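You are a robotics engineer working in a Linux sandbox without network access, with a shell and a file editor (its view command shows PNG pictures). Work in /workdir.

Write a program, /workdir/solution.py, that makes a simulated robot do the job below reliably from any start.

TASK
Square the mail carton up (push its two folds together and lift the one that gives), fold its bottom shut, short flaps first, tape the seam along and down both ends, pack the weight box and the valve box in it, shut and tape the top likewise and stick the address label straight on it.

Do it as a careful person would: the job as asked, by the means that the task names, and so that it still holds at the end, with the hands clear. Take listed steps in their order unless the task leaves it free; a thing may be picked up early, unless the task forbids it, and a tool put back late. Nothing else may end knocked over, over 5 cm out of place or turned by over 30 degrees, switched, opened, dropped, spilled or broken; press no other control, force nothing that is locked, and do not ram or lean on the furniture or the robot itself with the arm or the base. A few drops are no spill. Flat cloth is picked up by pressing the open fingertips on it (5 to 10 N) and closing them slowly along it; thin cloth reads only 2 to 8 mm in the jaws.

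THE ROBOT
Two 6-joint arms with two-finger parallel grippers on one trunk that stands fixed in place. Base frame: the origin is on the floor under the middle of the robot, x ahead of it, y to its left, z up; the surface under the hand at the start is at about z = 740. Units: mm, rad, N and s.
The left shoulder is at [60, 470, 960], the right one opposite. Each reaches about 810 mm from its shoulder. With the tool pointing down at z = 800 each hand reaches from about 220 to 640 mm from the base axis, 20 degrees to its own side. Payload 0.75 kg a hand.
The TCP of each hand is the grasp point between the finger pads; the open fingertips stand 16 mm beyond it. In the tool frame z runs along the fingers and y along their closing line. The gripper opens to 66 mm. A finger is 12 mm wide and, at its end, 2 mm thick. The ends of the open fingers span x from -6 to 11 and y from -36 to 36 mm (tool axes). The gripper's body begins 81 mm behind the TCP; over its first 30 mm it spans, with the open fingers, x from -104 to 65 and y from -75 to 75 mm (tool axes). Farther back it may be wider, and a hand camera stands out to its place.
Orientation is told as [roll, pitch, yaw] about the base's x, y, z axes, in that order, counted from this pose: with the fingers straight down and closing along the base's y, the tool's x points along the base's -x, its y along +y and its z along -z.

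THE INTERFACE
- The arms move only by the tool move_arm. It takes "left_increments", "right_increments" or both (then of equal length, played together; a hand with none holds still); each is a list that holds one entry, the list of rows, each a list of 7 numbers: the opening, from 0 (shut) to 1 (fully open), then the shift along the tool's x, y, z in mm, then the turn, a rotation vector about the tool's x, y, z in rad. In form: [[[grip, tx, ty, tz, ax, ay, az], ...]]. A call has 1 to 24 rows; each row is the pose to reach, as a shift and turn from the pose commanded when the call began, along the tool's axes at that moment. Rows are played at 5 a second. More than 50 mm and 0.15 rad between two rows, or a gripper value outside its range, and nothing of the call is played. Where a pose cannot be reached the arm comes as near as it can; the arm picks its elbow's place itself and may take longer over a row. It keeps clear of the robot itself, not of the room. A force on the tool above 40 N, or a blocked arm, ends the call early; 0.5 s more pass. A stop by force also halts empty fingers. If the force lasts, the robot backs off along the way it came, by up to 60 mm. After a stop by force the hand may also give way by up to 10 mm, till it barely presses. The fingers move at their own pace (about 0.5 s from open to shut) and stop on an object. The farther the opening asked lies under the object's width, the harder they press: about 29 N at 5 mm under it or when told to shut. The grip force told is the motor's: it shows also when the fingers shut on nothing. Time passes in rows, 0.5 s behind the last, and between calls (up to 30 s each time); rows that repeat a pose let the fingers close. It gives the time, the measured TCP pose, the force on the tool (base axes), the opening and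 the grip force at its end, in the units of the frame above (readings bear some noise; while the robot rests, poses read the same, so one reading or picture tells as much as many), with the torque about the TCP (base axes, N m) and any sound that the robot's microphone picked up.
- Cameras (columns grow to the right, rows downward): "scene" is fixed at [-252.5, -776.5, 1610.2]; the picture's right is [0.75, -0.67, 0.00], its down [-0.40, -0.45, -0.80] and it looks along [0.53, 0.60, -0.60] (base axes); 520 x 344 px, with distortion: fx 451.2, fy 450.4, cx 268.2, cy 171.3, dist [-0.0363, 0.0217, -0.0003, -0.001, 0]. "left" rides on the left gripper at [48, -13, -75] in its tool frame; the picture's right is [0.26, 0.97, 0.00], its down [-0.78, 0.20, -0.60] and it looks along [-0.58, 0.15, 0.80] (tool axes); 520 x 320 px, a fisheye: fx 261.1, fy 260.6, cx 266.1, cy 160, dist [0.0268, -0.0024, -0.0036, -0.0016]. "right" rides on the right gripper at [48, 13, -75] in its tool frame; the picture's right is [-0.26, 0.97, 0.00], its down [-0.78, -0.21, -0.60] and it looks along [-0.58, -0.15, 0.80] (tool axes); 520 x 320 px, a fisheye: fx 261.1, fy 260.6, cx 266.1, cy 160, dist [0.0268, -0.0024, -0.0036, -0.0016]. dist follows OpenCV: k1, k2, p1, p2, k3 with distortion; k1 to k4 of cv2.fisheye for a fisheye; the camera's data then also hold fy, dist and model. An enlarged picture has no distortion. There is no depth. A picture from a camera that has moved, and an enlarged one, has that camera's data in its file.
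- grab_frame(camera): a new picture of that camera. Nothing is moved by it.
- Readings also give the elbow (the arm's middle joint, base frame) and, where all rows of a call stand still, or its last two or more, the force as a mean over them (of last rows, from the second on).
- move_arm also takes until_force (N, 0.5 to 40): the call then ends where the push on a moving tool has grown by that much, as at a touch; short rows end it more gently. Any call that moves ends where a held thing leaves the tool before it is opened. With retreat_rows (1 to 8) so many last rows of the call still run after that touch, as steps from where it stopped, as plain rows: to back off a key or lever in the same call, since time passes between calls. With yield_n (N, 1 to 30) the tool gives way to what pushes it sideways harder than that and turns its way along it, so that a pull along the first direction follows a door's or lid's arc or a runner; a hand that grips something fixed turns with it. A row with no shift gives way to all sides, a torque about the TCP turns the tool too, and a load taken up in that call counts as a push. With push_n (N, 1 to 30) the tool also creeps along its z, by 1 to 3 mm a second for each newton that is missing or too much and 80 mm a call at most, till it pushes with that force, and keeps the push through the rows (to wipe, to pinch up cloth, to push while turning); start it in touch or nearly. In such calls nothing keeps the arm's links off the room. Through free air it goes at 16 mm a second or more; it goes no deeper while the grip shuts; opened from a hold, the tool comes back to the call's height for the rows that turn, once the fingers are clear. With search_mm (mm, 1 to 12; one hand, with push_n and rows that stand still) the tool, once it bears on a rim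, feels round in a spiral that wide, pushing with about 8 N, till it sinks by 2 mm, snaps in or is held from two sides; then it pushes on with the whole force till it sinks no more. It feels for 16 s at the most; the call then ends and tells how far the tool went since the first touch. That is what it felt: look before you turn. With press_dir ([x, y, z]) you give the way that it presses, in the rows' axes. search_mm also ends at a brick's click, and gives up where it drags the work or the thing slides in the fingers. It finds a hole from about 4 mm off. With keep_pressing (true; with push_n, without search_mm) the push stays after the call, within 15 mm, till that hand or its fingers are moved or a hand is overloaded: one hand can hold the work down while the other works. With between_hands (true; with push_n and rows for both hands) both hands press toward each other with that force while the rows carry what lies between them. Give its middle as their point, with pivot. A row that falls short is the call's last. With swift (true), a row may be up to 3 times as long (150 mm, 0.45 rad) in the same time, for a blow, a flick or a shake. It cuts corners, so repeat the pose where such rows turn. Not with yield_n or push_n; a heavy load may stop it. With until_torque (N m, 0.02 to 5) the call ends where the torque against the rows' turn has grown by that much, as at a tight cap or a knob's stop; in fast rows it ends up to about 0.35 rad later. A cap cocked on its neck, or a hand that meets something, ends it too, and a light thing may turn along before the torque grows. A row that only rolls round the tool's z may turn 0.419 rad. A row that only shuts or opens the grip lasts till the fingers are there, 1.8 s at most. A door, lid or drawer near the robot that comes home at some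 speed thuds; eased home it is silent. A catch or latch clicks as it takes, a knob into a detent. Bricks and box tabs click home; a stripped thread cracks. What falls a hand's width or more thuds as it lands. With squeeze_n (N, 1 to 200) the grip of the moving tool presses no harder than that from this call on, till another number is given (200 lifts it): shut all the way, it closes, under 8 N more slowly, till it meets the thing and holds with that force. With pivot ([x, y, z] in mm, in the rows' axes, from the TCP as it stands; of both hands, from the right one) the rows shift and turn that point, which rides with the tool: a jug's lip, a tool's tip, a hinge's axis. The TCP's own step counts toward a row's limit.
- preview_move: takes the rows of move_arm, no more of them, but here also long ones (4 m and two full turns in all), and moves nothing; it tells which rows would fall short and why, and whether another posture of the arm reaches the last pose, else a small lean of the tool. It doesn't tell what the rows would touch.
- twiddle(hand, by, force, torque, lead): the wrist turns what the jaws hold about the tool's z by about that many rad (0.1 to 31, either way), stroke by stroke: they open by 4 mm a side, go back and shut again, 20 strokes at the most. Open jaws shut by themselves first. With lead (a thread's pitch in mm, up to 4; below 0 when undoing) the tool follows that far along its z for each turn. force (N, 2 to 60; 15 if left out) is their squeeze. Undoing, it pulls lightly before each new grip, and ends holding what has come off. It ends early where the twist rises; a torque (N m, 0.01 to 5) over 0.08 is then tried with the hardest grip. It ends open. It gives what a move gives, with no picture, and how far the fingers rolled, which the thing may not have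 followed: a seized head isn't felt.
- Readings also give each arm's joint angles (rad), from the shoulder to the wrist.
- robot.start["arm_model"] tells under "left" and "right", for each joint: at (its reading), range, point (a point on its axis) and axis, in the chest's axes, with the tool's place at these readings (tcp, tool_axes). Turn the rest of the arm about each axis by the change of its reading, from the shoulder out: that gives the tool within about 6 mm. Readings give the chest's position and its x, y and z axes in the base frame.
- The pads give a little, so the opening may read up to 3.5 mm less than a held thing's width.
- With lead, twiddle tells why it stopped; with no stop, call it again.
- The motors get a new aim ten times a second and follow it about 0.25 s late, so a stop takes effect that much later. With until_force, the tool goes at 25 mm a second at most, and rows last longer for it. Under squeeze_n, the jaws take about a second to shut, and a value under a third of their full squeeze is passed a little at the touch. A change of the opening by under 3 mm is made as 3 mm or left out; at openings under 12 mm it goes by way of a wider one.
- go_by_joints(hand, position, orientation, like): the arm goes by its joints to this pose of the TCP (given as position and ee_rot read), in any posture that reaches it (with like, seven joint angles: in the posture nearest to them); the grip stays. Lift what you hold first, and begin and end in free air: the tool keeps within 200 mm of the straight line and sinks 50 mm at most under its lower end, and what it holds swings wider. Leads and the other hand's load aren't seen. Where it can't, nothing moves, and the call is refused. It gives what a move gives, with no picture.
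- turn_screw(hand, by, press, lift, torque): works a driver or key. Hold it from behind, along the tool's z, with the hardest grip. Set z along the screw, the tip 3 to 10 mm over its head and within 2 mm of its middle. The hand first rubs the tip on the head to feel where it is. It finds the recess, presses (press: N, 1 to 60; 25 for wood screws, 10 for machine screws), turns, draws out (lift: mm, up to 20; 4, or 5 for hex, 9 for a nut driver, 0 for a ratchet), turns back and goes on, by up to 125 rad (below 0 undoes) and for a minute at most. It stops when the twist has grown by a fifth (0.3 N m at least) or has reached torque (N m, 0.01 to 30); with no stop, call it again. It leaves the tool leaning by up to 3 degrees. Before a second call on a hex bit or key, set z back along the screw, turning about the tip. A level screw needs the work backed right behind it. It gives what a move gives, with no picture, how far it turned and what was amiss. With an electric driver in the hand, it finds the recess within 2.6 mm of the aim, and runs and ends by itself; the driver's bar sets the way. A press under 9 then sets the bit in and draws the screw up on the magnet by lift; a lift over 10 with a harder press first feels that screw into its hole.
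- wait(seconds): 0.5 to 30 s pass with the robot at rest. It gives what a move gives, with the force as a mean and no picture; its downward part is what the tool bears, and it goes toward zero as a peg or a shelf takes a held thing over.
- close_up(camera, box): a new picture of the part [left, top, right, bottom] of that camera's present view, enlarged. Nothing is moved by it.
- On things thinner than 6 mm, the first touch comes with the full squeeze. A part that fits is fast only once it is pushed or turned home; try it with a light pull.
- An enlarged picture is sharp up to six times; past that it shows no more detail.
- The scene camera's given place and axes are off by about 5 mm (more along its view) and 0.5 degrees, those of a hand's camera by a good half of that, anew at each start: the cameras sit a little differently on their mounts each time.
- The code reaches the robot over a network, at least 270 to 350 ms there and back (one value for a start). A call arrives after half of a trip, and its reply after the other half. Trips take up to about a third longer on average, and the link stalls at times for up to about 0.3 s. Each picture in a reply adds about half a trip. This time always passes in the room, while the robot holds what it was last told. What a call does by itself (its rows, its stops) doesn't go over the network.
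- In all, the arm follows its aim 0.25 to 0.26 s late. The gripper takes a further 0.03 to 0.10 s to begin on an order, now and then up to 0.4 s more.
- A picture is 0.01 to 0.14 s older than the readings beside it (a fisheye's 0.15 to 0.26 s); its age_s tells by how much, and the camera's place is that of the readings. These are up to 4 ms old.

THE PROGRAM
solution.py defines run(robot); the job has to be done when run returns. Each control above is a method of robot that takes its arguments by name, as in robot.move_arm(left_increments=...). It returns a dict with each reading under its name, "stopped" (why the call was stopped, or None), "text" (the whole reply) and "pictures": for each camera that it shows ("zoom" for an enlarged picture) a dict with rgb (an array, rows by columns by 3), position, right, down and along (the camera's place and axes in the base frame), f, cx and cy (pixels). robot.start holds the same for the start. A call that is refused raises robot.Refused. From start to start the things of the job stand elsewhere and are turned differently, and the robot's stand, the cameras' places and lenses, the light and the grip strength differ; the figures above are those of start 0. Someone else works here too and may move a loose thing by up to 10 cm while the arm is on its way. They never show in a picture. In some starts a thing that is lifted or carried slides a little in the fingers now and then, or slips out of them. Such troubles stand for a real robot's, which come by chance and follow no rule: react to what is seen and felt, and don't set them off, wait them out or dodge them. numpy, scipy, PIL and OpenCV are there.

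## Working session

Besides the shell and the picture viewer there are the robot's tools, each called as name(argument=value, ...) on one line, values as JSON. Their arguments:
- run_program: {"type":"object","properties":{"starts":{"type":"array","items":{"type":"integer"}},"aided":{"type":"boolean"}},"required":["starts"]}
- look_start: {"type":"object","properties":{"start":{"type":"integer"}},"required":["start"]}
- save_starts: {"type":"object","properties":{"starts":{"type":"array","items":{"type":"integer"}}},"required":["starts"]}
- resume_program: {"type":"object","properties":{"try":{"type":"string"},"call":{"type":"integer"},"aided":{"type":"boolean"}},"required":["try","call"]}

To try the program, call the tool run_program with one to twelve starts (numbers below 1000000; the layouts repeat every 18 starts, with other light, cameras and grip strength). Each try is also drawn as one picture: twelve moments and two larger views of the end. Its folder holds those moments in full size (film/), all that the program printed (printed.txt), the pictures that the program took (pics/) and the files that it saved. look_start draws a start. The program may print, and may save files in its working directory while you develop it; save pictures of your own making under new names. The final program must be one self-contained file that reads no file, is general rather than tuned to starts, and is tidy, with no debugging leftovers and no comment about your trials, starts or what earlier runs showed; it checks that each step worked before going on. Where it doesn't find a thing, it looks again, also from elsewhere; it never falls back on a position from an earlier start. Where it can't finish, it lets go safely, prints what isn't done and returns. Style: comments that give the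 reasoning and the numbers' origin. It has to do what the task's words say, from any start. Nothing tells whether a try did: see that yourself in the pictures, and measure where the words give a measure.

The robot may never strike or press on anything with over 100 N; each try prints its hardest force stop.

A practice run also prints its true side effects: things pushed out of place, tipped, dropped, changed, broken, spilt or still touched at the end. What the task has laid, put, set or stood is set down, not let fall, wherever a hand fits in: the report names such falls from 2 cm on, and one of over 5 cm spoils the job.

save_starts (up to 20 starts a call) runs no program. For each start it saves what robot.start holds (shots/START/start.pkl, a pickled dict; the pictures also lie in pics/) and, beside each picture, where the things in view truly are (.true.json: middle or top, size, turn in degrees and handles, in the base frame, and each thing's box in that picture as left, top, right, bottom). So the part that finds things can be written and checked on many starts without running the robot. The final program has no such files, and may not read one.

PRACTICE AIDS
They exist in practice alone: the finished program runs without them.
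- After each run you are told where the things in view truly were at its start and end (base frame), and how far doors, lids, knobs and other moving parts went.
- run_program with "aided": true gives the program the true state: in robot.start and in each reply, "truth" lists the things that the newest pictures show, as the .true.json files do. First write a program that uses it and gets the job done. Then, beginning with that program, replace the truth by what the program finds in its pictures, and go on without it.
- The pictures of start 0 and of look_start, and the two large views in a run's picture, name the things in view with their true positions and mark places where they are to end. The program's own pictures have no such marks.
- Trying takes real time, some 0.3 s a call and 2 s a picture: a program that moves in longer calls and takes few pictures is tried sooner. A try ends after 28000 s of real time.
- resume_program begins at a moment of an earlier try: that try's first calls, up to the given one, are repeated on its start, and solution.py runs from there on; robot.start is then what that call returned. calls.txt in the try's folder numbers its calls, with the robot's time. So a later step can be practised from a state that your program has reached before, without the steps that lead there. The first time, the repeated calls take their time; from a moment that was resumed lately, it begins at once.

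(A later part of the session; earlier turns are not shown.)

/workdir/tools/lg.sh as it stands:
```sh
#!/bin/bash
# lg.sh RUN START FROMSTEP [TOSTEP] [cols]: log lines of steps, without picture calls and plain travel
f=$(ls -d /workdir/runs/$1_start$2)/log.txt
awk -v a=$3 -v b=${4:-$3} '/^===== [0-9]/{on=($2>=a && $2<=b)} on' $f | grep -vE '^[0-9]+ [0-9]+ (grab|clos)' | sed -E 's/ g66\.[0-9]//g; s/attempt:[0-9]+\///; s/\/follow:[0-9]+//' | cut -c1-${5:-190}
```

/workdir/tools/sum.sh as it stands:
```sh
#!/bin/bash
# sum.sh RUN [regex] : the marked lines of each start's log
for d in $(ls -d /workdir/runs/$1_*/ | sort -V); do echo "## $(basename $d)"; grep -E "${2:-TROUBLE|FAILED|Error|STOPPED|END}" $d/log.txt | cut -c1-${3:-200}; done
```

run_program(starts=[18,23,25,26,28,29,30,31,32,33,34,35], aided=true)

```text
start 18: the program ran to its end; ended at 499 s after 218 calls; force stops 1, the hardest at 40 N; side effects: none; picture: runs/080_start18/film.png
truly, at the start (base frame, mm): mail carton middle [361.0, -46.0, 742.0], turned -85.0 degrees; weight box middle [398.0, 185.0, 758.0], turned 102.0 degrees; mail carton inside top [316.0, -50.0, 828.0], turned -85.0 degrees; valve box middle [276.0, 158.0, 760.0], turned -118.0 degrees; address label middle [548.0, 103.0, 815.0], turned -57.0 degrees; label feeder middle [570.0, 117.0, 777.0], turned -57.0 degrees; mail carton left bottom flap middle [268.0, -19.0, 749.0], turned to 0.0 degrees (shut 90.0, open 0.0); mail carton front bottom flap middle [267.0, -54.0, 742.0], turned to 0.0 degrees (shut 90.0, open 0.0); mail carton left wall middle [358.0, -11.0, 749.0], turned to 2.0 degrees (shut 90.0, open 0.0); mail carton left top flap middle [447.0, -4.0, 749.0], turned to 0.0 degrees (shut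 90.0, open 0.0); mail carton back bottom flap middle [280.0, -223.0, 752.0], turned to 0.0 degrees (shut 90.0, open 0.0); mail carton back wall middle [374.0, -216.0, 752.0], turned to 178.0 degrees (shut 90.0, open 0.0); mail carton front top flap middle [454.0, -39.0, 742.0], turned to 0.0 degrees (shut 90.0, open 0.0); mail carton right bottom flap middle [287.0, -258.0, 745.0], turned to -0.0 degrees (shut 90.0, open 0.0); mail carton right wall middle [377.0, -251.0, 745.0], turned to 2.0 degrees (shut 90.0, open 0.0); mail carton back top flap middle [468.0, -208.0, 752.0], turned to 0.0 degrees (shut 90.0, open 0.0)
truly, at the end (base frame, mm): mail carton middle [360.0, -61.0, 742.0], turned -87.0 degrees; weight box middle [365.0, 234.0, 758.0], turned 180.0 degrees; mail carton inside top [316.0, -64.0, 828.0], turned -87.0 degrees; valve box middle [373.0, 455.0, 760.0], turned -90.0 degrees; address label middle [548.0, 103.0, 815.0], turned -57.0 degrees; red tape gun middle [457.0, -500.0, 769.0], turned 24.0 degrees; mail carton right bottom flap middle [282.0, -262.0, 781.0], turned to -0.0 degrees (shut 90.0, open 0.0); mail carton right wall middle [371.0, -257.0, 781.0], turned to 27.1 degrees (shut 90.0, open 0.0); mail carton back bottom flap middle [275.0, -217.0, 823.0], turned to 0.0 degrees (shut 90.0, open 0.0); mail carton back wall middle [369.0, -212.0, 823.0], turned to 152.9 degrees (shut 90.0, open 0.0); mail carton right top flap middle [461.0, -252.0, 781.0], turned to -0.0 degrees (shut 90.0, open 0.0); mail carton back top flap middle [463.0, -207.0, 823.0], turned to 0.1 degrees (shut 90.0, open 0.0)
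truly, parts that move: mail carton left bottom flap turns from 90 (shut) to 0 (open) degrees: 0 at the start, 0 to 0 on the way, 0 at the end; mail carton front bottom flap turns from 90 (shut) to 0 (open) degrees: 0 at the start, 0 to 0.7 on the way, 0.6 at the end; mail carton left wall turns from 90 (shut) to 0 (open) degrees: 2 at the start, 2 to 97.1 on the way, 27.1 at the end; mail carton left top flap turns from 90 (shut) to 0 (open) degrees: 0 at the start, 0 to 0 on the way, 0 at the end; mail carton back bottom flap turns from 90 (shut) to 0 (open) degrees: 0 at the start, 0 to 0 on the way, 0 at the end; mail carton back wall turns from 90 (shut) to 0 (open) degrees: 178 at the start, 82.9 to 178 on the way, 152.9 at the end; mail carton front top flap turns from 90 (shut) to 0 (open) degrees: 0 at the start, 0 to 1.1 on the way, 1 at the end; mail carton right bottom flap turns from 90 (shut) to 0 (open) degrees: -0 at the start, -0 to -0 on the way, -0 at the end
Trouble: an arm was stopped on its way.
Trouble: the carton did not stay square.
Trouble: the fold did not give.
Trouble: the fold did not give.
Trouble: the fold did not give.

start 23: the program ran to its end; ended at 1402 s after 574 calls; force stops 0; side effects: none; picture: runs/080_start23/film.png
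truly, at the start (base frame, mm): mail carton middle [380.0, -94.0, 742.0], turned -75.0 degrees; weight box middle [400.0, 222.0, 758.0], turned -134.0 degrees; mail carton inside top [337.0, -105.0, 828.0], turned -75.0 degrees; valve box middle [362.0, 101.0, 760.0], turned 174.0 degrees; address label middle [637.0, 123.0, 815.0], turned -117.0 degrees; mail carton back wall middle [424.0, -258.0, 752.0], turned to 178.0 degrees (shut 90.0, open 0.0); mail carton back bottom flap middle [333.0, -282.0, 752.0], turned to 0.0 degrees (shut 90.0, open 0.0); mail carton back top flap middle [515.0, -233.0, 752.0], turned to 0.0 degrees (shut 90.0, open 0.0); mail carton right wall middle [433.0, -292.0, 745.0], turned to 2.0 degrees (shut 90.0, open 0.0); mail carton left wall middle [371.0, -60.0, 749.0], turned to 2.0 degrees (shut 90.0, open 0.0); mail carton right bottom flap middle [346.0, -315.0, 745.0], turned to -0.0 degrees (shut 90.0, open 0.0); mail carton front bottom flap middle [289.0, -118.0, 742.0], turned to 0.0 degrees (shut 90.0, open 0.0); mail carton front top flap middle [471.0, -69.0, 742.0], turned to 0.0 degrees (shut 90.0, open 0.0); mail carton left bottom flap middle [284.0, -83.0, 749.0], turned to 0.0 degrees (shut 90.0, open 0.0); mail carton left top flap middle [458.0, -36.0, 749.0], turned to 0.0 degrees (shut 90.0, open 0.0); leaflet middle [704.0, -236.0, 873.0], turned -89.0 degrees
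truly, at the end (base frame, mm): mail carton middle [498.0, -151.0, 792.0], turned -62.0 degrees; address label middle [384.0, -210.0, 845.0], turned -153.0 degrees; red tape gun middle [538.0, -581.0, 769.0], turned 10.0 degrees; mail carton right top flap middle [459.0, -261.0, 837.0], turned to 93.4 degrees (shut 90.0, open 0.0); mail carton right wall middle [479.0, -299.0, 792.0], turned to 90.5 degrees (shut 90.0, open 0.0); mail carton back top flap middle [383.0, -212.0, 843.0], turned to 90.4 degrees (shut 90.0, open 0.0); mail carton back wall middle [345.0, -232.0, 792.0], turned to 89.5 degrees (shut 90.0, open 0.0)
truly, parts that move: mail carton back wall turns from 90 (shut) to 0 (open) degrees: 178 at the start, 46 to 178 on the way, 89.5 at the end; mail carton back bottom flap turns from 90 (shut) to 0 (open) degrees: 0 at the start, 0 to 90.4 on the way, 90 at the end; mail carton back top flap turns from 90 (shut) to 0 (open) degrees: 0 at the start, -41.6 to 90.5 on the way, 90.4 at the end; mail carton right wall turns from 90 (shut) to 0 (open) degrees: 2 at the start, 2 to 134 on the way, 90.5 at the end; mail carton left wall turns from 90 (shut) to 0 (open) degrees: 2 at the start, 2 to 134 on the way, 90.5 at the end; mail carton right bottom flap turns from 90 (shut) to 0 (open) degrees: -0 at the start, -0 to 153.1 on the way, 89.7 at the end; mail carton front bottom flap turns from 90 (shut) to 0 (open) degrees: 0 at the start, 0 to 90.5 on the way, 90 at the end; mail carton front top flap turns from 90 (shut) to 0 (open) degrees: 0 at the start, -43.1 to 90.5 on the way, 90.4 at the end

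start 25: the program ran to its end; ended at 1549 s after 680 calls; force stops 2, the hardest at 47 N; side effects: none; picture: runs/080_start25/film.png
truly, at the start (base frame, mm): mail carton middle [413.0, -110.0, 742.0], turned -93.0 degrees; weight box middle [408.0, 106.0, 758.0], turned 16.0 degrees; mail carton inside top [369.0, -108.0, 828.0], turned -93.0 degrees; valve box middle [266.0, 86.0, 760.0], turned -86.0 degrees; address label middle [528.0, 152.0, 815.0], turned -94.0 degrees; mail carton back bottom flap middle [311.0, -275.0, 752.0], turned to 0.0 degrees (shut 90.0, open 0.0); mail carton back wall middle [405.0, -280.0, 752.0], turned to 178.0 degrees (shut 90.0, open 0.0); mail carton front bottom flap middle [320.0, -105.0, 742.0], turned to 0.0 degrees (shut 90.0, open 0.0); mail carton left bottom flap middle [325.0, -70.0, 749.0], turned to 0.0 degrees (shut 90.0, open 0.0); mail carton back top flap middle [499.0, -284.0, 752.0], turned to 0.0 degrees (shut 90.0, open 0.0); mail carton left wall middle [415.0, -75.0, 749.0], turned to 2.0 degrees (shut 90.0, open 0.0); mail carton front top flap middle [507.0, -115.0, 742.0], turned to 0.0 degrees (shut 90.0, open 0.0); mail carton left top flap middle [505.0, -79.0, 749.0], turned to 0.0 degrees (shut 90.0, open 0.0); label feeder middle [554.0, 150.0, 777.0], turned -94.0 degrees; red tape gun middle [419.0, -546.0, 769.0], turned 23.0 degrees
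truly, at the end (base frame, mm): mail carton middle [476.0, -174.0, 792.0], turned -65.0 degrees; address label middle [358.0, -228.0, 845.0], turned -155.0 degrees; red tape gun middle [424.0, -558.0, 769.0], turned 24.0 degrees; mail carton right top flap middle [431.0, -283.0, 836.0], turned to 93.7 degrees (shut 90.0, open 0.0); mail carton right wall middle [449.0, -322.0, 792.0], turned to 89.7 degrees (shut 90.0, open 0.0); mail carton back top flap middle [358.0, -230.0, 843.0], turned to 90.5 degrees (shut 90.0, open 0.0); mail carton back wall middle [319.0, -249.0, 792.0], turned to 90.3 degrees (shut 90.0, open 0.0); mail carton front top flap middle [436.0, -192.0, 843.0], turned to 90.5 degrees (shut 90.0, open 0.0); label feeder middle [554.0, 150.0, 777.0], turned -94.0 degrees
truly, parts that move: mail carton back bottom flap turns from 90 (shut) to 0 (open) degrees: 0 at the start, -1.4 to 90.5 on the way, 90 at the end; mail carton back wall turns from 90 (shut) to 0 (open) degrees: 178 at the start, 45 to 178 on the way, 90.3 at the end; mail carton front bottom flap turns from 90 (shut) to 0 (open) degrees: 0 at the start, -1.5 to 90.5 on the way, 90 at the end; mail carton left bottom flap turns from 90 (shut) to 0 (open) degrees: 0 at the start, 0 to 147 on the way, 89.7 at the end; mail carton back top flap turns from 90 (shut) to 0 (open) degrees: 0 at the start, -41.1 to 90.6 on the way, 90.5 at the end; mail carton left wall turns from 90 (shut) to 0 (open) degrees: 2 at the start, 2 to 135 on the way, 89.7 at the end; mail carton front top flap turns from 90 (shut) to 0 (open) degrees: 0 at the start, -41.2 to 90.6 on the way, 90.5 at the end; mail carton left top flap turns from 90 (shut) to 0 (open) degrees: 0 at the start, 0 to 147.2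 on the way, 93.3 at the end
Trouble: the weight box has moved.
Trouble: an arm was stopped on its way.

start 26: the program ran to its end; ended at 1431 s after 602 calls; force stops 0; side effects: none; picture: runs/080_start26/film.png
truly, at the start (base frame, mm): mail carton middle [442.0, -198.0, 742.0], turned -65.0 degrees; weight box middle [445.0, 63.0, 758.0], turned -62.0 degrees; mail carton inside top [402.0, -217.0, 828.0], turned -65.0 degrees; valve box middle [324.0, 25.0, 760.0], turned -70.0 degrees; address label middle [585.0, 51.0, 815.0], turned -75.0 degrees; mail carton left bottom flap middle [346.0, -204.0, 749.0], turned to 0.0 degrees (shut 90.0, open 0.0); mail carton front bottom flap middle [357.0, -238.0, 742.0], turned to 0.0 degrees (shut 90.0, open 0.0); mail carton left wall middle [427.0, -166.0, 749.0], turned to 2.0 degrees (shut 90.0, open 0.0); mail carton back bottom flap middle [429.0, -392.0, 752.0], turned to 0.0 degrees (shut 90.0, open 0.0); mail carton left top flap middle [509.0, -128.0, 749.0], turned to 0.0 degrees (shut 90.0, open 0.0); mail carton back wall middle [514.0, -352.0, 752.0], turned to 178.0 degrees (shut 90.0, open 0.0); mail carton front top flap middle [527.0, -159.0, 742.0], turned to 0.0 degrees (shut 90.0, open 0.0); mail carton right bottom flap middle [447.0, -422.0, 745.0], turned to -0.0 degrees (shut 90.0, open 0.0); mail carton back top flap middle [599.0, -313.0, 752.0], turned to 0.0 degrees (shut 90.0, open 0.0); label feeder middle [610.0, 58.0, 777.0], turned -75.0 degrees
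truly, at the end (base frame, mm): mail carton middle [494.0, -152.0, 792.0], turned -63.0 degrees; address label middle [378.0, -209.0, 845.0], turned -153.0 degrees; red tape gun middle [469.0, -611.0, 769.0], turned -8.0 degrees; mail carton right top flap middle [452.0, -263.0, 837.0], turned to 93.0 degrees (shut 90.0, open 0.0); mail carton right wall middle [473.0, -301.0, 792.0], turned to 89.2 degrees (shut 90.0, open 0.0); mail carton back top flap middle [379.0, -214.0, 843.0], turned to 90.3 degrees (shut 90.0, open 0.0); mail carton back wall middle [340.0, -233.0, 792.0], turned to 90.8 degrees (shut 90.0, open 0.0)
truly, parts that move: mail carton left bottom flap turns from 90 (shut) to 0 (open) degrees: 0 at the start, 0 to 147.4 on the way, 89.7 at the end; mail carton front bottom flap turns from 90 (shut) to 0 (open) degrees: 0 at the start, 0 to 90.4 on the way, 90 at the end; mail carton left wall turns from 90 (shut) to 0 (open) degrees: 2 at the start, 2 to 135 on the way, 89.2 at the end; mail carton back bottom flap turns from 90 (shut) to 0 (open) degrees: 0 at the start, 0 to 90.5 on the way, 90 at the end; mail carton left top flap turns from 90 (shut) to 0 (open) degrees: 0 at the start, 0 to 147.5 on the way, 91.1 at the end; mail carton back wall turns from 90 (shut) to 0 (open) degrees: 178 at the start, 45 to 178 on the way, 90.8 at the end; mail carton front top flap turns from 90 (shut) to 0 (open) degrees: 0 at the start, -43.2 to 90.4 on the way, 90.3 at the end; mail carton right bottom flap turns from 90 (shut) to 0 (open) degrees: -0 at the start, -0 to 153.4 on the way, 89.8 at the end
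Trouble: an arm fell short.

start 28: the program ran to its end; ended at 1567 s after 674 calls; force stops 0; side effects: none; picture: runs/080_start28/film.png
truly, at the start (base frame, mm): mail carton middle [433.0, -191.0, 742.0], turned -112.0 degrees; weight box middle [363.0, 66.0, 758.0], turned 84.0 degrees; mail carton inside top [392.0, -174.0, 828.0], turned -112.0 degrees; valve box middle [259.0, -11.0, 760.0], turned -98.0 degrees; address label middle [487.0, 86.0, 815.0], turned -77.0 degrees; label feeder middle [512.0, 92.0, 777.0], turned -77.0 degrees; mail carton back bottom flap middle [282.0, -312.0, 752.0], turned to 0.0 degrees (shut 90.0, open 0.0); mail carton front bottom flap middle [347.0, -155.0, 742.0], turned to 0.0 degrees (shut 90.0, open 0.0); mail carton left bottom flap middle [364.0, -124.0, 749.0], turned to 0.0 degrees (shut 90.0, open 0.0); mail carton back wall middle [369.0, -348.0, 752.0], turned to 178.0 degrees (shut 90.0, open 0.0); mail carton left wall middle [447.0, -158.0, 749.0], turned to 2.0 degrees (shut 90.0, open 0.0); mail carton back top flap middle [455.0, -384.0, 752.0], turned to 0.0 degrees (shut 90.0, open 0.0); mail carton front top flap middle [520.0, -226.0, 742.0], turned to 0.0 degrees (shut 90.0, open 0.0); mail carton left top flap middle [530.0, -193.0, 749.0], turned to 0.0 degrees (shut 90.0, open 0.0)
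truly, at the end (base frame, mm): mail carton middle [494.0, -155.0, 792.0], turned -61.0 degrees; address label middle [381.0, -215.0, 845.0], turned -151.0 degrees; red tape gun middle [421.0, -607.0, 769.0], turned 22.0 degrees; mail carton right top flap middle [457.0, -264.0, 837.0], turned to 93.1 degrees (shut 90.0, open 0.0); mail carton right wall middle [477.0, -302.0, 792.0], turned to 91.5 degrees (shut 90.0, open 0.0); mail carton back top flap middle [378.0, -215.0, 843.0], turned to 90.3 degrees (shut 90.0, open 0.0); mail carton back wall middle [340.0, -236.0, 792.0], turned to 88.5 degrees (shut 90.0, open 0.0)
truly, parts that move: mail carton back bottom flap turns from 90 (shut) to 0 (open) degrees: 0 at the start, 0 to 90.3 on the way, 90 at the end; mail carton front bottom flap turns from 90 (shut) to 0 (open) degrees: 0 at the start, 0 to 90.4 on the way, 90 at the end; mail carton left bottom flap turns from 90 (shut) to 0 (open) degrees: 0 at the start, 0 to 147.1 on the way, 89.7 at the end; mail carton back wall turns from 90 (shut) to 0 (open) degrees: 178 at the start, 46.1 to 178 on the way, 88.5 at the end; mail carton left wall turns from 90 (shut) to 0 (open) degrees: 2 at the start, 2 to 133.9 on the way, 91.5 at the end; mail carton back top flap turns from 90 (shut) to 0 (open) degrees: 0 at the start, -42.8 to 90.3 on the way, 90.3 at the end; mail carton front top flap turns from 90 (shut) to 0 (open) degrees: 0 at the start, -42 to 90.4 on the way, 90.3 at the end; mail carton left top flap turns from 90 (shut) to 0 (open) degrees: 0 at the start, 0 to 146.6 on the way, 90.6 at the end
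Trouble: the weight box is not in the hand.
Trouble: the carton did not slide along.

start 29: the program ran to its end; ended at 1381 s after 589 calls; force stops 0; side effects: none; picture: runs/080_start29/film.png
truly, at the start (base frame, mm): mail carton middle [374.0, -161.0, 742.0], turned -71.0 degrees; weight box middle [400.0, 108.0, 758.0], turned -105.0 degrees; mail carton inside top [332.0, -176.0, 828.0], turned -71.0 degrees; valve box middle [284.0, 93.0, 760.0], turned -54.0 degrees; address label middle [502.0, 153.0, 815.0], turned -82.0 degrees; label feeder middle [528.0, 157.0, 777.0], turned -82.0 degrees; mail carton left top flap middle [447.0, -98.0, 749.0], turned to 0.0 degrees (shut 90.0, open 0.0); mail carton left wall middle [362.0, -128.0, 749.0], turned to 2.0 degrees (shut 90.0, open 0.0); mail carton front bottom flap middle [285.0, -192.0, 742.0], turned to 0.0 degrees (shut 90.0, open 0.0); mail carton left bottom flap middle [277.0, -158.0, 749.0], turned to 0.0 degrees (shut 90.0, open 0.0); mail carton back wall middle [430.0, -321.0, 752.0], turned to 178.0 degrees (shut 90.0, open 0.0); mail carton front top flap middle [462.0, -130.0, 742.0], turned to 0.0 degrees (shut 90.0, open 0.0); mail carton back bottom flap middle [342.0, -352.0, 752.0], turned to 0.0 degrees (shut 90.0, open 0.0); mail carton right wall middle [442.0, -355.0, 745.0], turned to 2.0 degrees (shut 90.0, open 0.0); mail carton right bottom flap middle [357.0, -384.0, 745.0], turned to -0.0 degrees (shut 90.0, open 0.0); mail carton back top flap middle [519.0, -290.0, 752.0], turned to 0.0 degrees (shut 90.0, open 0.0)
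truly, at the end (base frame, mm): mail carton middle [495.0, -159.0, 792.0], turned -61.0 degrees; address label middle [377.0, -222.0, 845.0], turned -152.0 degrees; red tape gun middle [449.0, -580.0, 769.0], turned 12.0 degrees; mail carton right top flap middle [457.0, -271.0, 837.0], turned to 93.5 degrees (shut 90.0, open 0.0); mail carton right wall middle [478.0, -308.0, 792.0], turned to 89.7 degrees (shut 90.0, open 0.0); mail carton back top flap middle [381.0, -223.0, 843.0], turned to 90.5 degrees (shut 90.0, open 0.0); mail carton back wall middle [343.0, -244.0, 792.0], turned to 90.3 degrees (shut 90.0, open 0.0); label feeder middle [528.0, 157.0, 777.0], turned -82.0 degrees
truly, parts that move: mail carton left top flap turns from 90 (shut) to 0 (open) degrees: 0 at the start, 0 to 147.5 on the way, 93.6 at the end; mail carton left wall turns from 90 (shut) to 0 (open) degrees: 2 at the start, 2 to 134.6 on the way, 89.7 at the end; mail carton front bottom flap turns from 90 (shut) to 0 (open) degrees: 0 at the start, 0 to 90.5 on the way, 90 at the end; mail carton left bottom flap turns from 90 (shut) to 0 (open) degrees: 0 at the start, 0 to 147.4 on the way, 89.7 at the end; mail carton back wall turns from 90 (shut) to 0 (open) degrees: 178 at the start, 45.4 to 178 on the way, 90.3 at the end; mail carton front top flap turns from 90 (shut) to 0 (open) degrees: 0 at the start, -41.5 to 90.6 on the way, 90.5 at the end; mail carton back bottom flap turns from 90 (shut) to 0 (open) degrees: 0 at the start, 0 to 90.5 on the way, 90 at the end; mail carton right wall turns from 90 (shut) to 0 (open) degrees: 2 at the start, 2 to 134.6 on the way, 89.7 at the end

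start 30: the program ran to its end; ended at 1741 s after 753 calls; force stops 0; side effects: none; picture: runs/080_start30/film.png
truly, at the start (base frame, mm): weight box middle [445.0, 105.0, 758.0], turned -110.0 degrees; mail carton inside top [419.0, -115.0, 828.0], turned -92.0 degrees; valve box middle [322.0, 81.0, 760.0], turned -76.0 degrees; address label middle [576.0, 208.0, 815.0], turned -75.0 degrees; mail carton front bottom flap middle [370.0, -114.0, 742.0], turned to 0.0 degrees (shut 90.0, open 0.0); mail carton left bottom flap middle [375.0, -79.0, 749.0], turned to 0.0 degrees (shut 90.0, open 0.0); mail carton back bottom flap middle [365.0, -284.0, 752.0], turned to 0.0 degrees (shut 90.0, open 0.0); mail carton left wall middle [465.0, -82.0, 749.0], turned to 2.0 degrees (shut 90.0, open 0.0); mail carton back wall middle [458.0, -286.0, 752.0], turned to 178.0 degrees (shut 90.0, open 0.0); mail carton right bottom flap middle [367.0, -319.0, 745.0], turned to -0.0 degrees (shut 90.0, open 0.0); mail carton right wall middle [457.0, -322.0, 745.0], turned to 2.0 degrees (shut 90.0, open 0.0); mail carton front top flap middle [557.0, -120.0, 742.0], turned to 0.0 degrees (shut 90.0, open 0.0); mail carton left top flap middle [555.0, -84.0, 749.0], turned to 0.0 degrees (shut 90.0, open 0.0); mail carton back top flap middle [552.0, -289.0, 752.0], turned to 0.0 degrees (shut 90.0, open 0.0); mail carton right top flap middle [547.0, -324.0, 745.0], turned to -0.0 degrees (shut 90.0, open 0.0); label feeder middle [602.0, 215.0, 777.0], turned -75.0 degrees
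truly, at the end (base frame, mm): mail carton middle [504.0, -152.0, 792.0], turned -61.0 degrees; address label middle [387.0, -210.0, 845.0], turned -152.0 degrees; red tape gun middle [462.0, -528.0, 769.0], turned 21.0 degrees; mail carton right top flap middle [465.0, -260.0, 837.0], turned to 93.2 degrees (shut 90.0, open 0.0); mail carton right wall middle [484.0, -298.0, 792.0], turned to 91.9 degrees (shut 90.0, open 0.0); mail carton back top flap middle [387.0, -210.0, 843.0], turned to 90.3 degrees (shut 90.0, open 0.0); mail carton back wall middle [349.0, -230.0, 792.0], turned to 88.1 degrees (shut 90.0, open 0.0); label feeder middle [602.0, 215.0, 777.0], turned -75.0 degrees
truly, parts that move: mail carton front bottom flap turns from 90 (shut) to 0 (open) degrees: 0 at the start, 0 to 90.3 on the way, 90 at the end; mail carton left bottom flap turns from 90 (shut) to 0 (open) degrees: 0 at the start, 0 to 147.5 on the way, 89.7 at the end; mail carton back bottom flap turns from 90 (shut) to 0 (open) degrees: 0 at the start, 0 to 90.3 on the way, 90 at the end; mail carton left wall turns from 90 (shut) to 0 (open) degrees: 2 at the start, 2 to 133.3 on the way, 91.9 at the end; mail carton back wall turns from 90 (shut) to 0 (open) degrees: 178 at the start, 46.7 to 178 on the way, 88.1 at the end; mail carton right bottom flap turns from 90 (shut) to 0 (open) degrees: -0 at the start, -0.1 to 153.1 on the way, 89.7 at the end; mail carton right wall turns from 90 (shut) to 0 (open) degrees: 2 at the start, 2 to 133.3 on the way, 91.9 at the end; mail carton front top flap turns from 90 (shut) to 0 (open) degrees: 0 at the start, -44.2 to 90.4 on the way, 90.3 at the end
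Trouble: the tape gun is not to be seen.
Trouble: the tape did not take all along.

start 31: the program ran to its end; ended at 223 s after 107 calls; force stops 0; side effects: none; picture: runs/080_start31/film.png
truly, at the start (base frame, mm): mail carton middle [414.0, 18.0, 742.0], turned -109.0 degrees; weight box middle [336.0, 238.0, 758.0], turned -97.0 degrees; mail carton inside top [372.0, 32.0, 828.0], turned -109.0 degrees; valve box middle [222.0, 144.0, 760.0], turned -97.0 degrees; address label middle [439.0, 237.0, 815.0], turned -67.0 degrees; label feeder middle [463.0, 247.0, 777.0], turned -67.0 degrees; mail carton back wall middle [360.0, -143.0, 752.0], turned to 178.0 degrees (shut 90.0, open 0.0); mail carton back bottom flap middle [271.0, -113.0, 752.0], turned to 0.0 degrees (shut 90.0, open 0.0); mail carton front bottom flap middle [325.0, 48.0, 742.0], turned to 0.0 degrees (shut 90.0, open 0.0); mail carton left wall middle [425.0, 52.0, 749.0], turned to 2.0 degrees (shut 90.0, open 0.0); mail carton left bottom flap middle [340.0, 80.0, 749.0], turned to 0.0 degrees (shut 90.0, open 0.0); mail carton right wall middle [349.0, -176.0, 745.0], turned to 2.0 degrees (shut 90.0, open 0.0); mail carton right bottom flap middle [264.0, -148.0, 745.0], turned to -0.0 degrees (shut 90.0, open 0.0); mail carton back top flap middle [449.0, -173.0, 752.0], turned to 0.0 degrees (shut 90.0, open 0.0); mail carton front top flap middle [503.0, -12.0, 742.0], turned to 0.0 degrees (shut 90.0, open 0.0); mail carton left top flap middle [510.0, 23.0, 749.0], turned to 0.0 degrees (shut 90.0, open 0.0)
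truly, at the end (base frame, mm): weight box middle [368.0, 499.0, 758.0], turned -90.0 degrees; mail carton inside top [372.0, 32.0, 828.0], turned -109.0 degrees; valve box middle [222.0, 144.0, 760.0], turned -97.0 degrees; address label middle [439.0, 237.0, 815.0], turned -67.0 degrees; red tape gun middle [337.0, -403.0, 769.0], turned 17.0 degrees; label feeder middle [463.0, 247.0, 777.0], turned -67.0 degrees
truly, parts that move: mail carton back wall turns from 90 (shut) to 0 (open) degrees: 178 at the start, 178 to 178 on the way, 178 at the end; mail carton back bottom flap turns from 90 (shut) to 0 (open) degrees: 0 at the start, 0 to 0 on the way, 0 at the end; mail carton front bottom flap turns from 90 (shut) to 0 (open) degrees: 0 at the start, 0 to 0 on the way, 0 at the end; mail carton left wall turns from 90 (shut) to 0 (open) degrees: 2 at the start, 2 to 2 on the way, 2 at the end; mail carton left bottom flap turns from 90 (shut) to 0 (open) degrees: 0 at the start, 0 to 0 on the way, 0 at the end; mail carton right wall turns from 90 (shut) to 0 (open) degrees: 2 at the start, 2 to 2 on the way, 2 at the end; mail carton right bottom flap turns from 90 (shut) to 0 (open) degrees: -0 at the start, -0 to -0 on the way, -0 at the end; mail carton back top flap turns from 90 (shut) to 0 (open) degrees: 0 at the start, 0 to 0 on the way, 0 at the end
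Trouble: the weight box has moved.
Trouble: there is no free place.
Trouble: there is no free place.
Trouble: there is no free place.
Trouble: there is no free place.

start 32: the program ran to its end; ended at 1499 s after 631 calls; force stops 0; side effects: none; picture: runs/080_start32/film.png
truly, at the start (base frame, mm): weight box middle [413.0, 220.0, 758.0], turned -70.0 degrees; mail carton inside top [429.0, -77.0, 828.0], turned -88.0 degrees; valve box middle [265.0, 31.0, 760.0], turned -89.0 degrees; address label middle [541.0, 166.0, 815.0], turned -106.0 degrees; mail carton left bottom flap middle [382.0, -43.0, 749.0], turned to 0.0 degrees (shut 90.0, open 0.0); mail carton front bottom flap middle [380.0, -79.0, 742.0], turned to 0.0 degrees (shut 90.0, open 0.0); mail carton back bottom flap middle [387.0, -248.0, 752.0], turned to 0.0 degrees (shut 90.0, open 0.0); mail carton left wall middle [472.0, -40.0, 749.0], turned to 2.0 degrees (shut 90.0, open 0.0); mail carton back wall middle [481.0, -245.0, 752.0], turned to 178.0 degrees (shut 90.0, open 0.0); mail carton left top flap middle [562.0, -36.0, 749.0], turned to 0.0 degrees (shut 90.0, open 0.0); mail carton front top flap middle [568.0, -71.0, 742.0], turned to 0.0 degrees (shut 90.0, open 0.0); mail carton back top flap middle [575.0, -241.0, 752.0], turned to 0.0 degrees (shut 90.0, open 0.0); label feeder middle [566.0, 159.0, 777.0], turned -106.0 degrees
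truly, at the end (base frame, mm): mail carton middle [481.0, -165.0, 792.0], turned -66.0 degrees; address label middle [441.0, -183.0, 845.0], turned -155.0 degrees; red tape gun middle [486.0, -431.0, 769.0], turned -8.0 degrees; mail carton right top flap middle [434.0, -274.0, 837.0], turned to 93.1 degrees (shut 90.0, open 0.0); mail carton right wall middle [452.0, -313.0, 792.0], turned to 88.9 degrees (shut 90.0, open 0.0); mail carton back top flap middle [363.0, -221.0, 843.0], turned to 90.3 degrees (shut 90.0, open 0.0); mail carton back wall middle [324.0, -239.0, 792.0], turned to 91.1 degrees (shut 90.0, open 0.0); mail carton front top flap middle [441.0, -183.0, 843.0], turned to 90.3 degrees (shut 90.0, open 0.0); label feeder middle [566.0, 158.0, 777.0], turned -106.0 degrees
truly, parts that move: mail carton left bottom flap turns from 90 (shut) to 0 (open) degrees: 0 at the start, 0 to 147.8 on the way, 89.7 at the end; mail carton front bottom flap turns from 90 (shut) to 0 (open) degrees: 0 at the start, 0 to 90.4 on the way, 90 at the end; mail carton back bottom flap turns from 90 (shut) to 0 (open) degrees: 0 at the start, 0 to 90.4 on the way, 90 at the end; mail carton left wall turns from 90 (shut) to 0 (open) degrees: 2 at the start, 2 to 133.5 on the way, 88.9 at the end; mail carton back wall turns from 90 (shut) to 0 (open) degrees: 178 at the start, 46.5 to 178 on the way, 91.1 at the end; mail carton left top flap turns from 90 (shut) to 0 (open) degrees: 0 at the start, 0 to 147.2 on the way, 91.2 at the end; mail carton front top flap turns from 90 (shut) to 0 (open) degrees: 0 at the start, -44.4 to 90.4 on the way, 90.3 at the end; mail carton back top flap turns from 90 (shut) to 0 (open) degrees: 0 at the start, -44.4 to 90.4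 on the way, 90.3 at the end

start 33: the program ran to its end; ended at 1509 s after 647 calls; force stops 0; side effects: none; picture: runs/080_start33/film.png
truly, at the start (base frame, mm): mail carton middle [440.0, -15.0, 742.0], turned -90.0 degrees; weight box middle [448.0, 301.0, 758.0], turned 141.0 degrees; mail carton inside top [395.0, -15.0, 828.0], turned -90.0 degrees; valve box middle [328.0, 313.0, 760.0], turned 105.0 degrees; address label middle [565.0, 230.0, 815.0], turned -90.0 degrees; mail carton front bottom flap middle [346.0, -15.0, 742.0], turned to 0.0 degrees (shut 90.0, open 0.0); mail carton left bottom flap middle [350.0, 20.0, 749.0], turned to 0.0 degrees (shut 90.0, open 0.0); mail carton back bottom flap middle [346.0, -185.0, 752.0], turned to 0.0 degrees (shut 90.0, open 0.0); mail carton left wall middle [440.0, 20.0, 749.0], turned to 2.0 degrees (shut 90.0, open 0.0); mail carton back wall middle [440.0, -185.0, 752.0], turned to 178.0 degrees (shut 90.0, open 0.0); label feeder middle [591.0, 230.0, 777.0], turned -90.0 degrees; mail carton left top flap middle [530.0, 20.0, 749.0], turned to 0.0 degrees (shut 90.0, open 0.0); mail carton front top flap middle [534.0, -15.0, 742.0], turned to 0.0 degrees (shut 90.0, open 0.0); mail carton back top flap middle [534.0, -185.0, 752.0], turned to 0.0 degrees (shut 90.0, open 0.0)
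truly, at the end (base frame, mm): mail carton middle [498.0, -162.0, 792.0], turned -63.0 degrees; address label middle [459.0, -182.0, 845.0], turned -153.0 degrees; red tape gun middle [424.0, -455.0, 769.0], turned 9.0 degrees; mail carton right top flap middle [457.0, -275.0, 837.0], turned to 93.0 degrees (shut 90.0, open 0.0); mail carton right wall middle [478.0, -312.0, 792.0], turned to 88.3 degrees (shut 90.0, open 0.0); mail carton back top flap middle [384.0, -226.0, 843.0], turned to 90.3 degrees (shut 90.0, open 0.0); mail carton back wall middle [346.0, -246.0, 792.0], turned to 91.7 degrees (shut 90.0, open 0.0); label feeder middle [591.0, 230.0, 777.0], turned -90.0 degrees; mail carton front top flap middle [459.0, -182.0, 843.0], turned to 90.3 degrees (shut 90.0, open 0.0)
truly, parts that move: mail carton front bottom flap turns from 90 (shut) to 0 (open) degrees: 0 at the start, 0 to 90.4 on the way, 90 at the end; mail carton left bottom flap turns from 90 (shut) to 0 (open) degrees: 0 at the start, 0 to 146.9 on the way, 89.7 at the end; mail carton back bottom flap turns from 90 (shut) to 0 (open) degrees: 0 at the start, 0 to 90.4 on the way, 90 at the end; mail carton left wall turns from 90 (shut) to 0 (open) degrees: 2 at the start, 2 to 132.6 on the way, 88.3 at the end; mail carton back wall turns from 90 (shut) to 0 (open) degrees: 178 at the start, 47.4 to 178 on the way, 91.7 at the end; mail carton left top flap turns from 90 (shut) to 0 (open) degrees: 0 at the start, 0 to 146.9 on the way, 90.6 at the end; mail carton front top flap turns from 90 (shut) to 0 (open) degrees: 0 at the start, -42.7 to 90.3 on the way, 90.3 at the end; mail carton back top flap turns from 90 (shut) to 0 (open) degrees: 0 at the start, -44.9 to 90.4 on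 the way, 90.3 at the end

start 34: the program ran to its end; ended at 1056 s after 461 calls; force stops 0; side effects: none; picture: runs/080_start34/film.png
truly, at the start (base frame, mm): mail carton middle [447.0, -146.0, 742.0], turned -59.0 degrees; weight box middle [490.0, 116.0, 758.0], turned 75.0 degrees; mail carton inside top [409.0, -169.0, 828.0], turned -59.0 degrees; valve box middle [373.0, 102.0, 760.0], turned -76.0 degrees; address label middle [654.0, 144.0, 815.0], turned -92.0 degrees; mail carton left bottom flap middle [352.0, -162.0, 749.0], turned to 0.0 degrees (shut 90.0, open 0.0); mail carton front bottom flap middle [367.0, -194.0, 742.0], turned to 0.0 degrees (shut 90.0, open 0.0); mail carton left wall middle [429.0, -116.0, 749.0], turned to 2.0 degrees (shut 90.0, open 0.0); mail carton left top flap middle [506.0, -70.0, 749.0], turned to 0.0 degrees (shut 90.0, open 0.0); mail carton front top flap middle [528.0, -98.0, 742.0], turned to 0.0 degrees (shut 90.0, open 0.0); mail carton back bottom flap middle [454.0, -340.0, 752.0], turned to 0.0 degrees (shut 90.0, open 0.0); mail carton back wall middle [535.0, -292.0, 752.0], turned to 178.0 degrees (shut 90.0, open 0.0); mail carton right bottom flap middle [476.0, -368.0, 745.0], turned to -0.0 degrees (shut 90.0, open 0.0); mail carton back top flap middle [615.0, -243.0, 752.0], turned to 0.0 degrees (shut 90.0, open 0.0)
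truly, at the end (base frame, mm): mail carton middle [335.0, -251.0, 876.0], turned -62.0 degrees; weight box middle [365.0, 277.0, 758.0], turned 0.0 degrees; mail carton inside top [411.0, -210.0, 921.0], turned -62.0 degrees; valve box middle [365.0, 454.0, 760.0], turned 1.0 degrees; address label middle [654.0, 144.0, 815.0], turned -92.0 degrees; mail carton right wall middle [469.0, -317.0, 876.0], turned to 89.9 degrees (shut 90.0, open 0.0); mail carton right bottom flap middle [448.0, -279.0, 921.0], turned to 92.8 degrees (shut 90.0, open 0.0); mail carton front bottom flap middle [365.0, -234.0, 953.0], turned to 53.5 degrees (shut 90.0, open 0.0); mail carton right top flap middle [469.0, -318.0, 787.0], turned to 0.0 degrees (shut 90.0, open 0.0); red tape gun middle [571.0, -545.0, 769.0], turned -13.0 degrees; mail carton back bottom flap middle [457.0, -186.0, 953.0], turned to 53.5 degrees (shut 90.0, open 0.0); mail carton front top flap middle [335.0, -251.0, 783.0], turned to 1.0 degrees (shut 90.0, open 0.0); mail carton left bottom flap middle [374.0, -141.0, 924.0], turned to 89.6 degrees (shut 90.0, open 0.0)
truly, parts that move: mail carton left bottom flap turns from 90 (shut) to 0 (open) degrees: 0 at the start, 0 to 147.2 on the way, 89.6 at the end; mail carton front bottom flap turns from 90 (shut) to 0 (open) degrees: 0 at the start, -1.5 to 90.5 on the way, 53.5 at the end; mail carton left wall turns from 90 (shut) to 0 (open) degrees: 2 at the start, 2 to 133.8 on the way, 89.9 at the end; mail carton left top flap turns from 90 (shut) to 0 (open) degrees: 0 at the start, 0 to 0 on the way, -0 at the end; mail carton front top flap turns from 90 (shut) to 0 (open) degrees: 0 at the start, -0.3 to 1 on the way, 1 at the end; mail carton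 back bottom flap turns from 90 (shut) to 0 (open) degrees: 0 at the start, -1.5 to 90.5 on the way, 53.5 at the end; mail carton back wall turns from 90 (shut) to 0 (open) degrees: 178 at the start, 46.2 to 178 on the way, 90.1 at the end; mail carton right bottom flap turns from 90 (shut) to 0 (open) degrees: -0 at the start, -0 to 152.5 on the way, 92.8 at the end
Trouble: a place is out of reach.
Trouble: a place is out of reach.
Trouble: a place is out of reach.
Trouble: a place is out of reach.
Trouble: a place is out of reach.

start 35: the program ran to its end; ended at 1763 s after 766 calls; force stops 1, the hardest at 42 N; side effects: none; picture: runs/080_start35/film.png
truly, at the start (base frame, mm): mail carton middle [381.0, -145.0, 742.0], turned -53.0 degrees; weight box middle [376.0, 64.0, 758.0], turned 58.0 degrees; mail carton inside top [345.0, -172.0, 828.0], turned -53.0 degrees; valve box middle [257.0, 77.0, 760.0], turned 102.0 degrees; address label middle [541.0, 78.0, 815.0], turned -89.0 degrees; mail carton back bottom flap middle [407.0, -337.0, 752.0], turned to 0.0 degrees (shut 90.0, open 0.0); mail carton back wall middle [483.0, -281.0, 752.0], turned to 178.0 degrees (shut 90.0, open 0.0); mail carton right bottom flap middle [431.0, -363.0, 745.0], turned to -0.0 degrees (shut 90.0, open 0.0); mail carton front bottom flap middle [306.0, -201.0, 742.0], turned to 0.0 degrees (shut 90.0, open 0.0); mail carton left bottom flap middle [288.0, -170.0, 749.0], turned to 0.0 degrees (shut 90.0, open 0.0); mail carton left wall middle [360.0, -117.0, 749.0], turned to 2.0 degrees (shut 90.0, open 0.0); mail carton back top flap middle [558.0, -226.0, 752.0], turned to 0.0 degrees (shut 90.0, open 0.0); mail carton front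 top flap middle [457.0, -89.0, 742.0], turned to 0.0 degrees (shut 90.0, open 0.0); mail carton left top flap middle [433.0, -63.0, 749.0], turned to 0.0 degrees (shut 90.0, open 0.0); label feeder middle [567.0, 79.0, 777.0], turned -89.0 degrees; red tape gun middle [477.0, -543.0, 769.0], turned 37.0 degrees
truly, at the end (base frame, mm): mail carton middle [493.0, -163.0, 792.0], turned -63.0 degrees; address label middle [378.0, -221.0, 845.0], turned -152.0 degrees; red tape gun middle [482.0, -543.0, 769.0], turned 38.0 degrees; mail carton right top flap middle [451.0, -274.0, 837.0], turned to 93.2 degrees (shut 90.0, open 0.0); mail carton right wall middle [470.0, -312.0, 792.0], turned to 89.0 degrees (shut 90.0, open 0.0); mail carton back top flap middle [377.0, -224.0, 843.0], turned to 90.3 degrees (shut 90.0, open 0.0); mail carton back wall middle [339.0, -243.0, 792.0], turned to 91.0 degrees (shut 90.0, open 0.0); mail carton front top flap middle [454.0, -182.0, 843.0], turned to 90.4 degrees (shut 90.0, open 0.0)
truly, parts that move: mail carton back bottom flap turns from 90 (shut) to 0 (open) degrees: 0 at the start, 0 to 90.4 on the way, 90 at the end; mail carton back wall turns from 90 (shut) to 0 (open) degrees: 178 at the start, 45 to 178 on the way, 91 at the end; mail carton right bottom flap turns from 90 (shut) to 0 (open) degrees: -0 at the start, -0 to 152.7 on the way, 89.7 at the end; mail carton front bottom flap turns from 90 (shut) to 0 (open) degrees: 0 at the start, 0 to 90.4 on the way, 90 at the end; mail carton left bottom flap turns from 90 (shut) to 0 (open) degrees: 0 at the start, 0 to 147.3 on the way, 89.7 at the end; mail carton left wall turns from 90 (shut) to 0 (open) degrees: 2 at the start, 2 to 135 on the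 way, 89 at the end; mail carton back top flap turns from 90 (shut) to 0 (open) degrees: 0 at the start, -42.1 to 90.5 on the way, 90.3 at the end; mail carton front top flap turns from 90 (shut) to 0 (open) degrees: 0 at the start, -41.5 to 90.5 on the way, 90.4 at the end
Trouble: the weight box is not in the hand.
Trouble: the weight box is not in the hand.
Trouble: an arm was stopped on its way.
Trouble: the valve box has moved.
Trouble: the tape did not take all along.
```

```bash
cd /workdir; bash tools/sum.sh 080 "TROUBLE|STOPPED" 200 | uniq
```

```text
## 080_start18
95 206 square_up:271/follow:31 l[364 33 757] e[0 0 0] F[-1 1 3] g38.4 r[378 -207 938] e[0 0 0] F[2 1 7] g65.8 STOPPED stopped in row 23 (left hand): the force on the tool passed its limit at 40 N (the
@ TROUBLE an arm was stopped on its way ['square_up:271', 'follow:31', 'move:-1239', 'play:-1274', 'go_on:-1268']
@ TROUBLE the carton did not stay square ['square_up:284', 'check:-1504']
@ TROUBLE the fold did not give ['square_up:274', 'check:-1504']
## 080_start23
## 080_start25
@ TROUBLE the weight box has moved ['clear_boxes:126', 'carry:107', 'take_box:65', 'close_in:48', 'glance:-36']
136 268 square_up:271/follow:31 l[417 -26 775] e[0 0 0] F[-2 3 4] g38.9 r[375 -354 915] e[0 0 0] F[3 0 2] g65.9 STOPPED stopped in row 17 (left hand): the force on the tool passed its limit at 47 N (t
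@ TROUBLE an arm was stopped on its way ['square_up:271', 'follow:31', 'move:-1239', 'play:-1274', 'go_on:-1268']
137 270 attempt:586/recover:564 l[418 -28 775] e[0 0 0] F[3 -2 1] g39.2 r[372 -357 907] e[0 0 0] F[-4 -3 -4] g65.9 STOPPED stopped in row 3 (left hand): the force on the tool passed its limit at 41 N 
## 080_start26
@ TROUBLE an arm fell short ['seal:412', 'fold:301', 'approach:-194', 'travel:-203', 'swing:-1225', 'arrive:-1204', 'check:-1504']
## 080_start28
@ TROUBLE the weight box is not in the hand ['clear_boxes:126', 'carry:107', 'take_box:71', 'holds:75', 'check:-1504']
@ TROUBLE the carton did not slide along ['lay_out:254', 'check:-1504']
## 080_start29
## 080_start30
@ TROUBLE the tape gun is not to be seen ['seal:410', 'bring:213', 'handle:191', 'take_gun:337', 'close_in:48', 'glance:-39', 'check:-1504']
@ TROUBLE the tape did not take all along ['seal:420', 'check:-1504']
## 080_start31
@ TROUBLE the weight box has moved ['clear_boxes:126', 'carry:107', 'take_box:65', 'close_in:48', 'glance:-36']
@ TROUBLE there is no free place ['clear_boxes:124', 'route:100', 'best:-305', '<lambda>:100', 'way:95', 'best:-310', 'check:-1504']
## 080_start32
## 080_start33
## 080_start34
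@ TROUBLE a place is out of reach ['seal:416', 'take_gun:337', 'close_in:44', 'approach:-194', 'travel:-237', 'check:-1504']
## 080_start35
@ TROUBLE the weight box is not in the hand ['clear_boxes:126', 'carry:107', 'take_box:71', 'holds:75', 'check:-1504']
158 346 square_up:271/follow:31 l[358 -22 756] e[0 0 0] F[0 0 1] g38.9 r[433 -252 938] e[0 0 0] F[5 1 1] g66.1 STOPPED stopped in row 23 (left hand): the force on the tool passed its limit at 42 N (th
@ TROUBLE an arm was stopped on its way ['square_up:271', 'follow:31', 'move:-1239', 'play:-1274', 'go_on:-1268']
@ TROUBLE the valve box has moved ['pack:130', 'put_inside:151', 'carry:107', 'take_box:65', 'close_in:48', 'glance:-36']
@ TROUBLE the tape did not take all along ['seal:420', 'check:-1504']
```

```bash
cd /workdir; bash tools/lg.sh 080 18 3 3 200 | grep -vE "recover|close_in" | sed -E 's/ (bb|bt|fb|ft|lb|lt|rb|rt)-?[0-9]+//g; s/square_up/sq/' | head -48
```

```text
===== 3 square the carton up cpu 12
@ look carton [357 -49 5 2] err [-4.1 -2.9 -0.4] n609 w0.01 s0.3 | C[361, -46, 742] y5 t0 lw2
@ look carton [357 -49 5 2] err [-4.3 -3. -0.3] n465 w0.05 s0.4 | C[361, -46, 742] y5 t0 lw2
89 190 sq:267 l[345 98 772] e[0 1 -1] F[-4 6 2] g38.6 r[381 -328 783] e[-1 1 0] F[-1 0 -3]
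90 192 sq:267 l[346 88 757] e[1 -1 1] F[-6 8 4] g38.6 r[382 -324 775] e[1 1 0] F[-5 -1 3]
91 193 sq:268 r[381 -326 774] e[0 0 -1] F[3 1 2]
92 195 sq:269 l[348 65 757] e[1 0 1] F[-5 8 3] g38.6 | C[361, -60, 742] y5 t0 lw2
93 197 sq:269 r[385 -319 773] e[6 -20 -2] F[-8 -27 9] | C[363, -57, 742] y5 t0 lw2
94 200 sq:271 l[350 69 757] e[2 5 0] F[2 2 4] g38.1 r[383 -305 835] e[5 -16 -1] F[-3 -17 -2] | C[363, -56, 742] y5 t0 lw24
95 206 sq:271 l[364 33 757] e[0 0 0] F[-1 1 3] g38.4 r[378 -207 938] e[0 0 0] F[2 1 7] g65.8 STOPPED stopped in row 23 (left hand): the force on the tool passed its limit at 40 N (the reading |
@ TROUBLE an arm was stopped on its way ['sq:271', 'follow:31', 'move:-1239', 'play:-1274', 'go_on:-1268']
102 229 sq:257 l[200 -23 1001] e[-2 0 -3] F[-3 16 -4] g65.8 | C[360, -30, 742] y4 t0 lw3
103 233 sq:257 r[270 -310 1002] e[0 -3 -2] F[6 4 3] | C[360, -30, 742] y4 t0 lw3
@ look carton [357 -32 4 3] unseen n803 w0.00 s0.3 | lw3
@ look carton [357 -32 4 3] err [-3.2 -2.5 0. ] n614 w0.01 s0.3 | C[360, -30, 742] y4 t0 lw3
@ look carton [357 -32 4 3] err [-3.4 -2.3 0.1] n502 w0.07 s0.4 | C[360, -30, 742] y4 t0 lw3
118 252 sq:267 l[347 111 775] e[1 -3 1] F[3 -2 -5] g38.6 r[378 -312 782] e[0 0 1] F[-4 -1 -3]
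119 253 sq:267 l[346 105 757] e[-1 -1 1] F[-8 11 12] g38.9 r[378 -310 773] e[0 -1 0] F[-7 -3 3]
120 256 sq:269 l[348 81 757] e[-1 -1 1] F[-6 8 4] g38.6 | C[359, -44, 742] y4 t0 lw4
121 258 sq:269 r[380 -304 769] e[4 -22 -4] F[-5 -26 4] FAR q[22 23 122 31 32 -7] now[20 23 123 29 31 -7] right joints allow a turn about the tool's z of: [3.142, -2.967] stops so far: 1, the ha
122 261 sq:271 l[349 84 757] e[0 4 1] F[1 5 11] g38.1 r[379 -283 839] e[4 -11 3] F[-2 -10 -2] | C[361, -42, 742] y4 t0 lw29
123 266 sq:271 l[359 21 757] e[6 3 3] F[-5 11 10] g38.9 r[370 -207 928] e[-1 -3 -1] F[-6 -6 -1] | K[367 -111 834] y1 t2 lw92
124 268 sq:277 r[370 -196 923] e[0 -5 -1] F[-6 -9 1] | K[367 -105 832] y2 t2 lw97
125 271 sq:278 l[349 67 848] e[0 -2 0] F[0 1 -6] g38.6 | C[356, -24, 744] y4 t1 lw63
126 275 sq:279/rest:39 l[327 412 1050] e[1 -6 1] F[1 -1 -5] g65.8 | C[357, -22, 742] y4 t0 lw32
127 278 sq:280 r[361 -94 887] e[-2 -1 -2] F[-7 -7 0]
128 303 wait: sq:282
129 328 wait: sq:282
130 332 sq:283 r[369 -207 937] e[-2 -1 1] F[7 6 -1]
131 334 sq:283 r[374 -258 1009] e[0 -1 0] F[-1 0 -6] | C[357, -22, 742] y4 t0 lw32
132 339 sq:284 l[185 -47 1005] e[-8 -2 -1] F[-2 14 -4] g65.8 | C[357, -22, 742] y4 t0 lw32
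133 343 sq:284 r[294 -253 1032] e[0 -2 0] F[6 5 2] | C[357, -22, 742] y4 t0 lw32
@ look carton [353 -24 4 31] err [-3.9 -1.8 0.3] n808 w0.00 s0.3 | C[357, -22, 742] y4 t0 lw32
@ TROUBLE the carton did not stay square ['sq:284', 'check:-1504']
141 359 sq:257 l[308 83 1032] e[-5 -4 -2] F[-5 8 -3] g65.8 | C[357, -22, 742] y4 t0 lw32
142 365 sq:257 r[169 -124 1035] e[-2 -2 -1] F[-2 -8 -2] | C[357, -22, 742] y4 t0 lw32
@ look carton [353 -23 4 31] err [-4.1 -0.8 0.5] n751 w0.00 s0.3 | C[357, -22, 742] y4 t0 lw32
@ look carton [353 -24 4 31] err [-3.8 -1.9 0.3] n476 w0.01 s0.3 | C[357, -22, 742] y4 t0 lw32
@ look carton [353 -25 4 31] err [-4.3 -3. 0.4] n461 w0.06 s0.4 | C[357, -22, 742] y4 t0 lw32
155 381 sq:267 l[342 121 772] e[0 -1 -1] F[-3 4 3] g38.9 r[375 -279 875] e[1 -1 -1] F[6 3 -3]
156 383 sq:267 l[341 114 757] e[-1 -1 3] F[-9 14 13] g39.2 r[373 -275 867] e[-1 0 0] F[2 0 4]
157 384 sq:268 r[373 -275 865] e[-1 0 -1] F[-6 -3 0]
158 385 sq:268 r[375 -276 867] e[1 -1 0] F[0 -1 -6]
159 387 sq:269 l[345 95 757] e[1 2 1] F[-6 13 12] g38.6 | C[358, -33, 742] y4 t0 lw30
160 389 sq:269 r[372 -249 856] e[0 0 -1] F[-6 -4 2]
161 390 sq:271 l[345 94 757] e[1 2 1] F[-6 14 10] g38.9 r[372 -249 856] e[0 1 -1] F[-7 -4 1]
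@ TROUBLE the fold did not give ['sq:274', 'check:-1504']
167 409 sq:257 l[227 39 1033] e[-4 -3 -1] F[-5 10 -6] g65.8 | C[358, -34, 742] y4 t0 lw30
```

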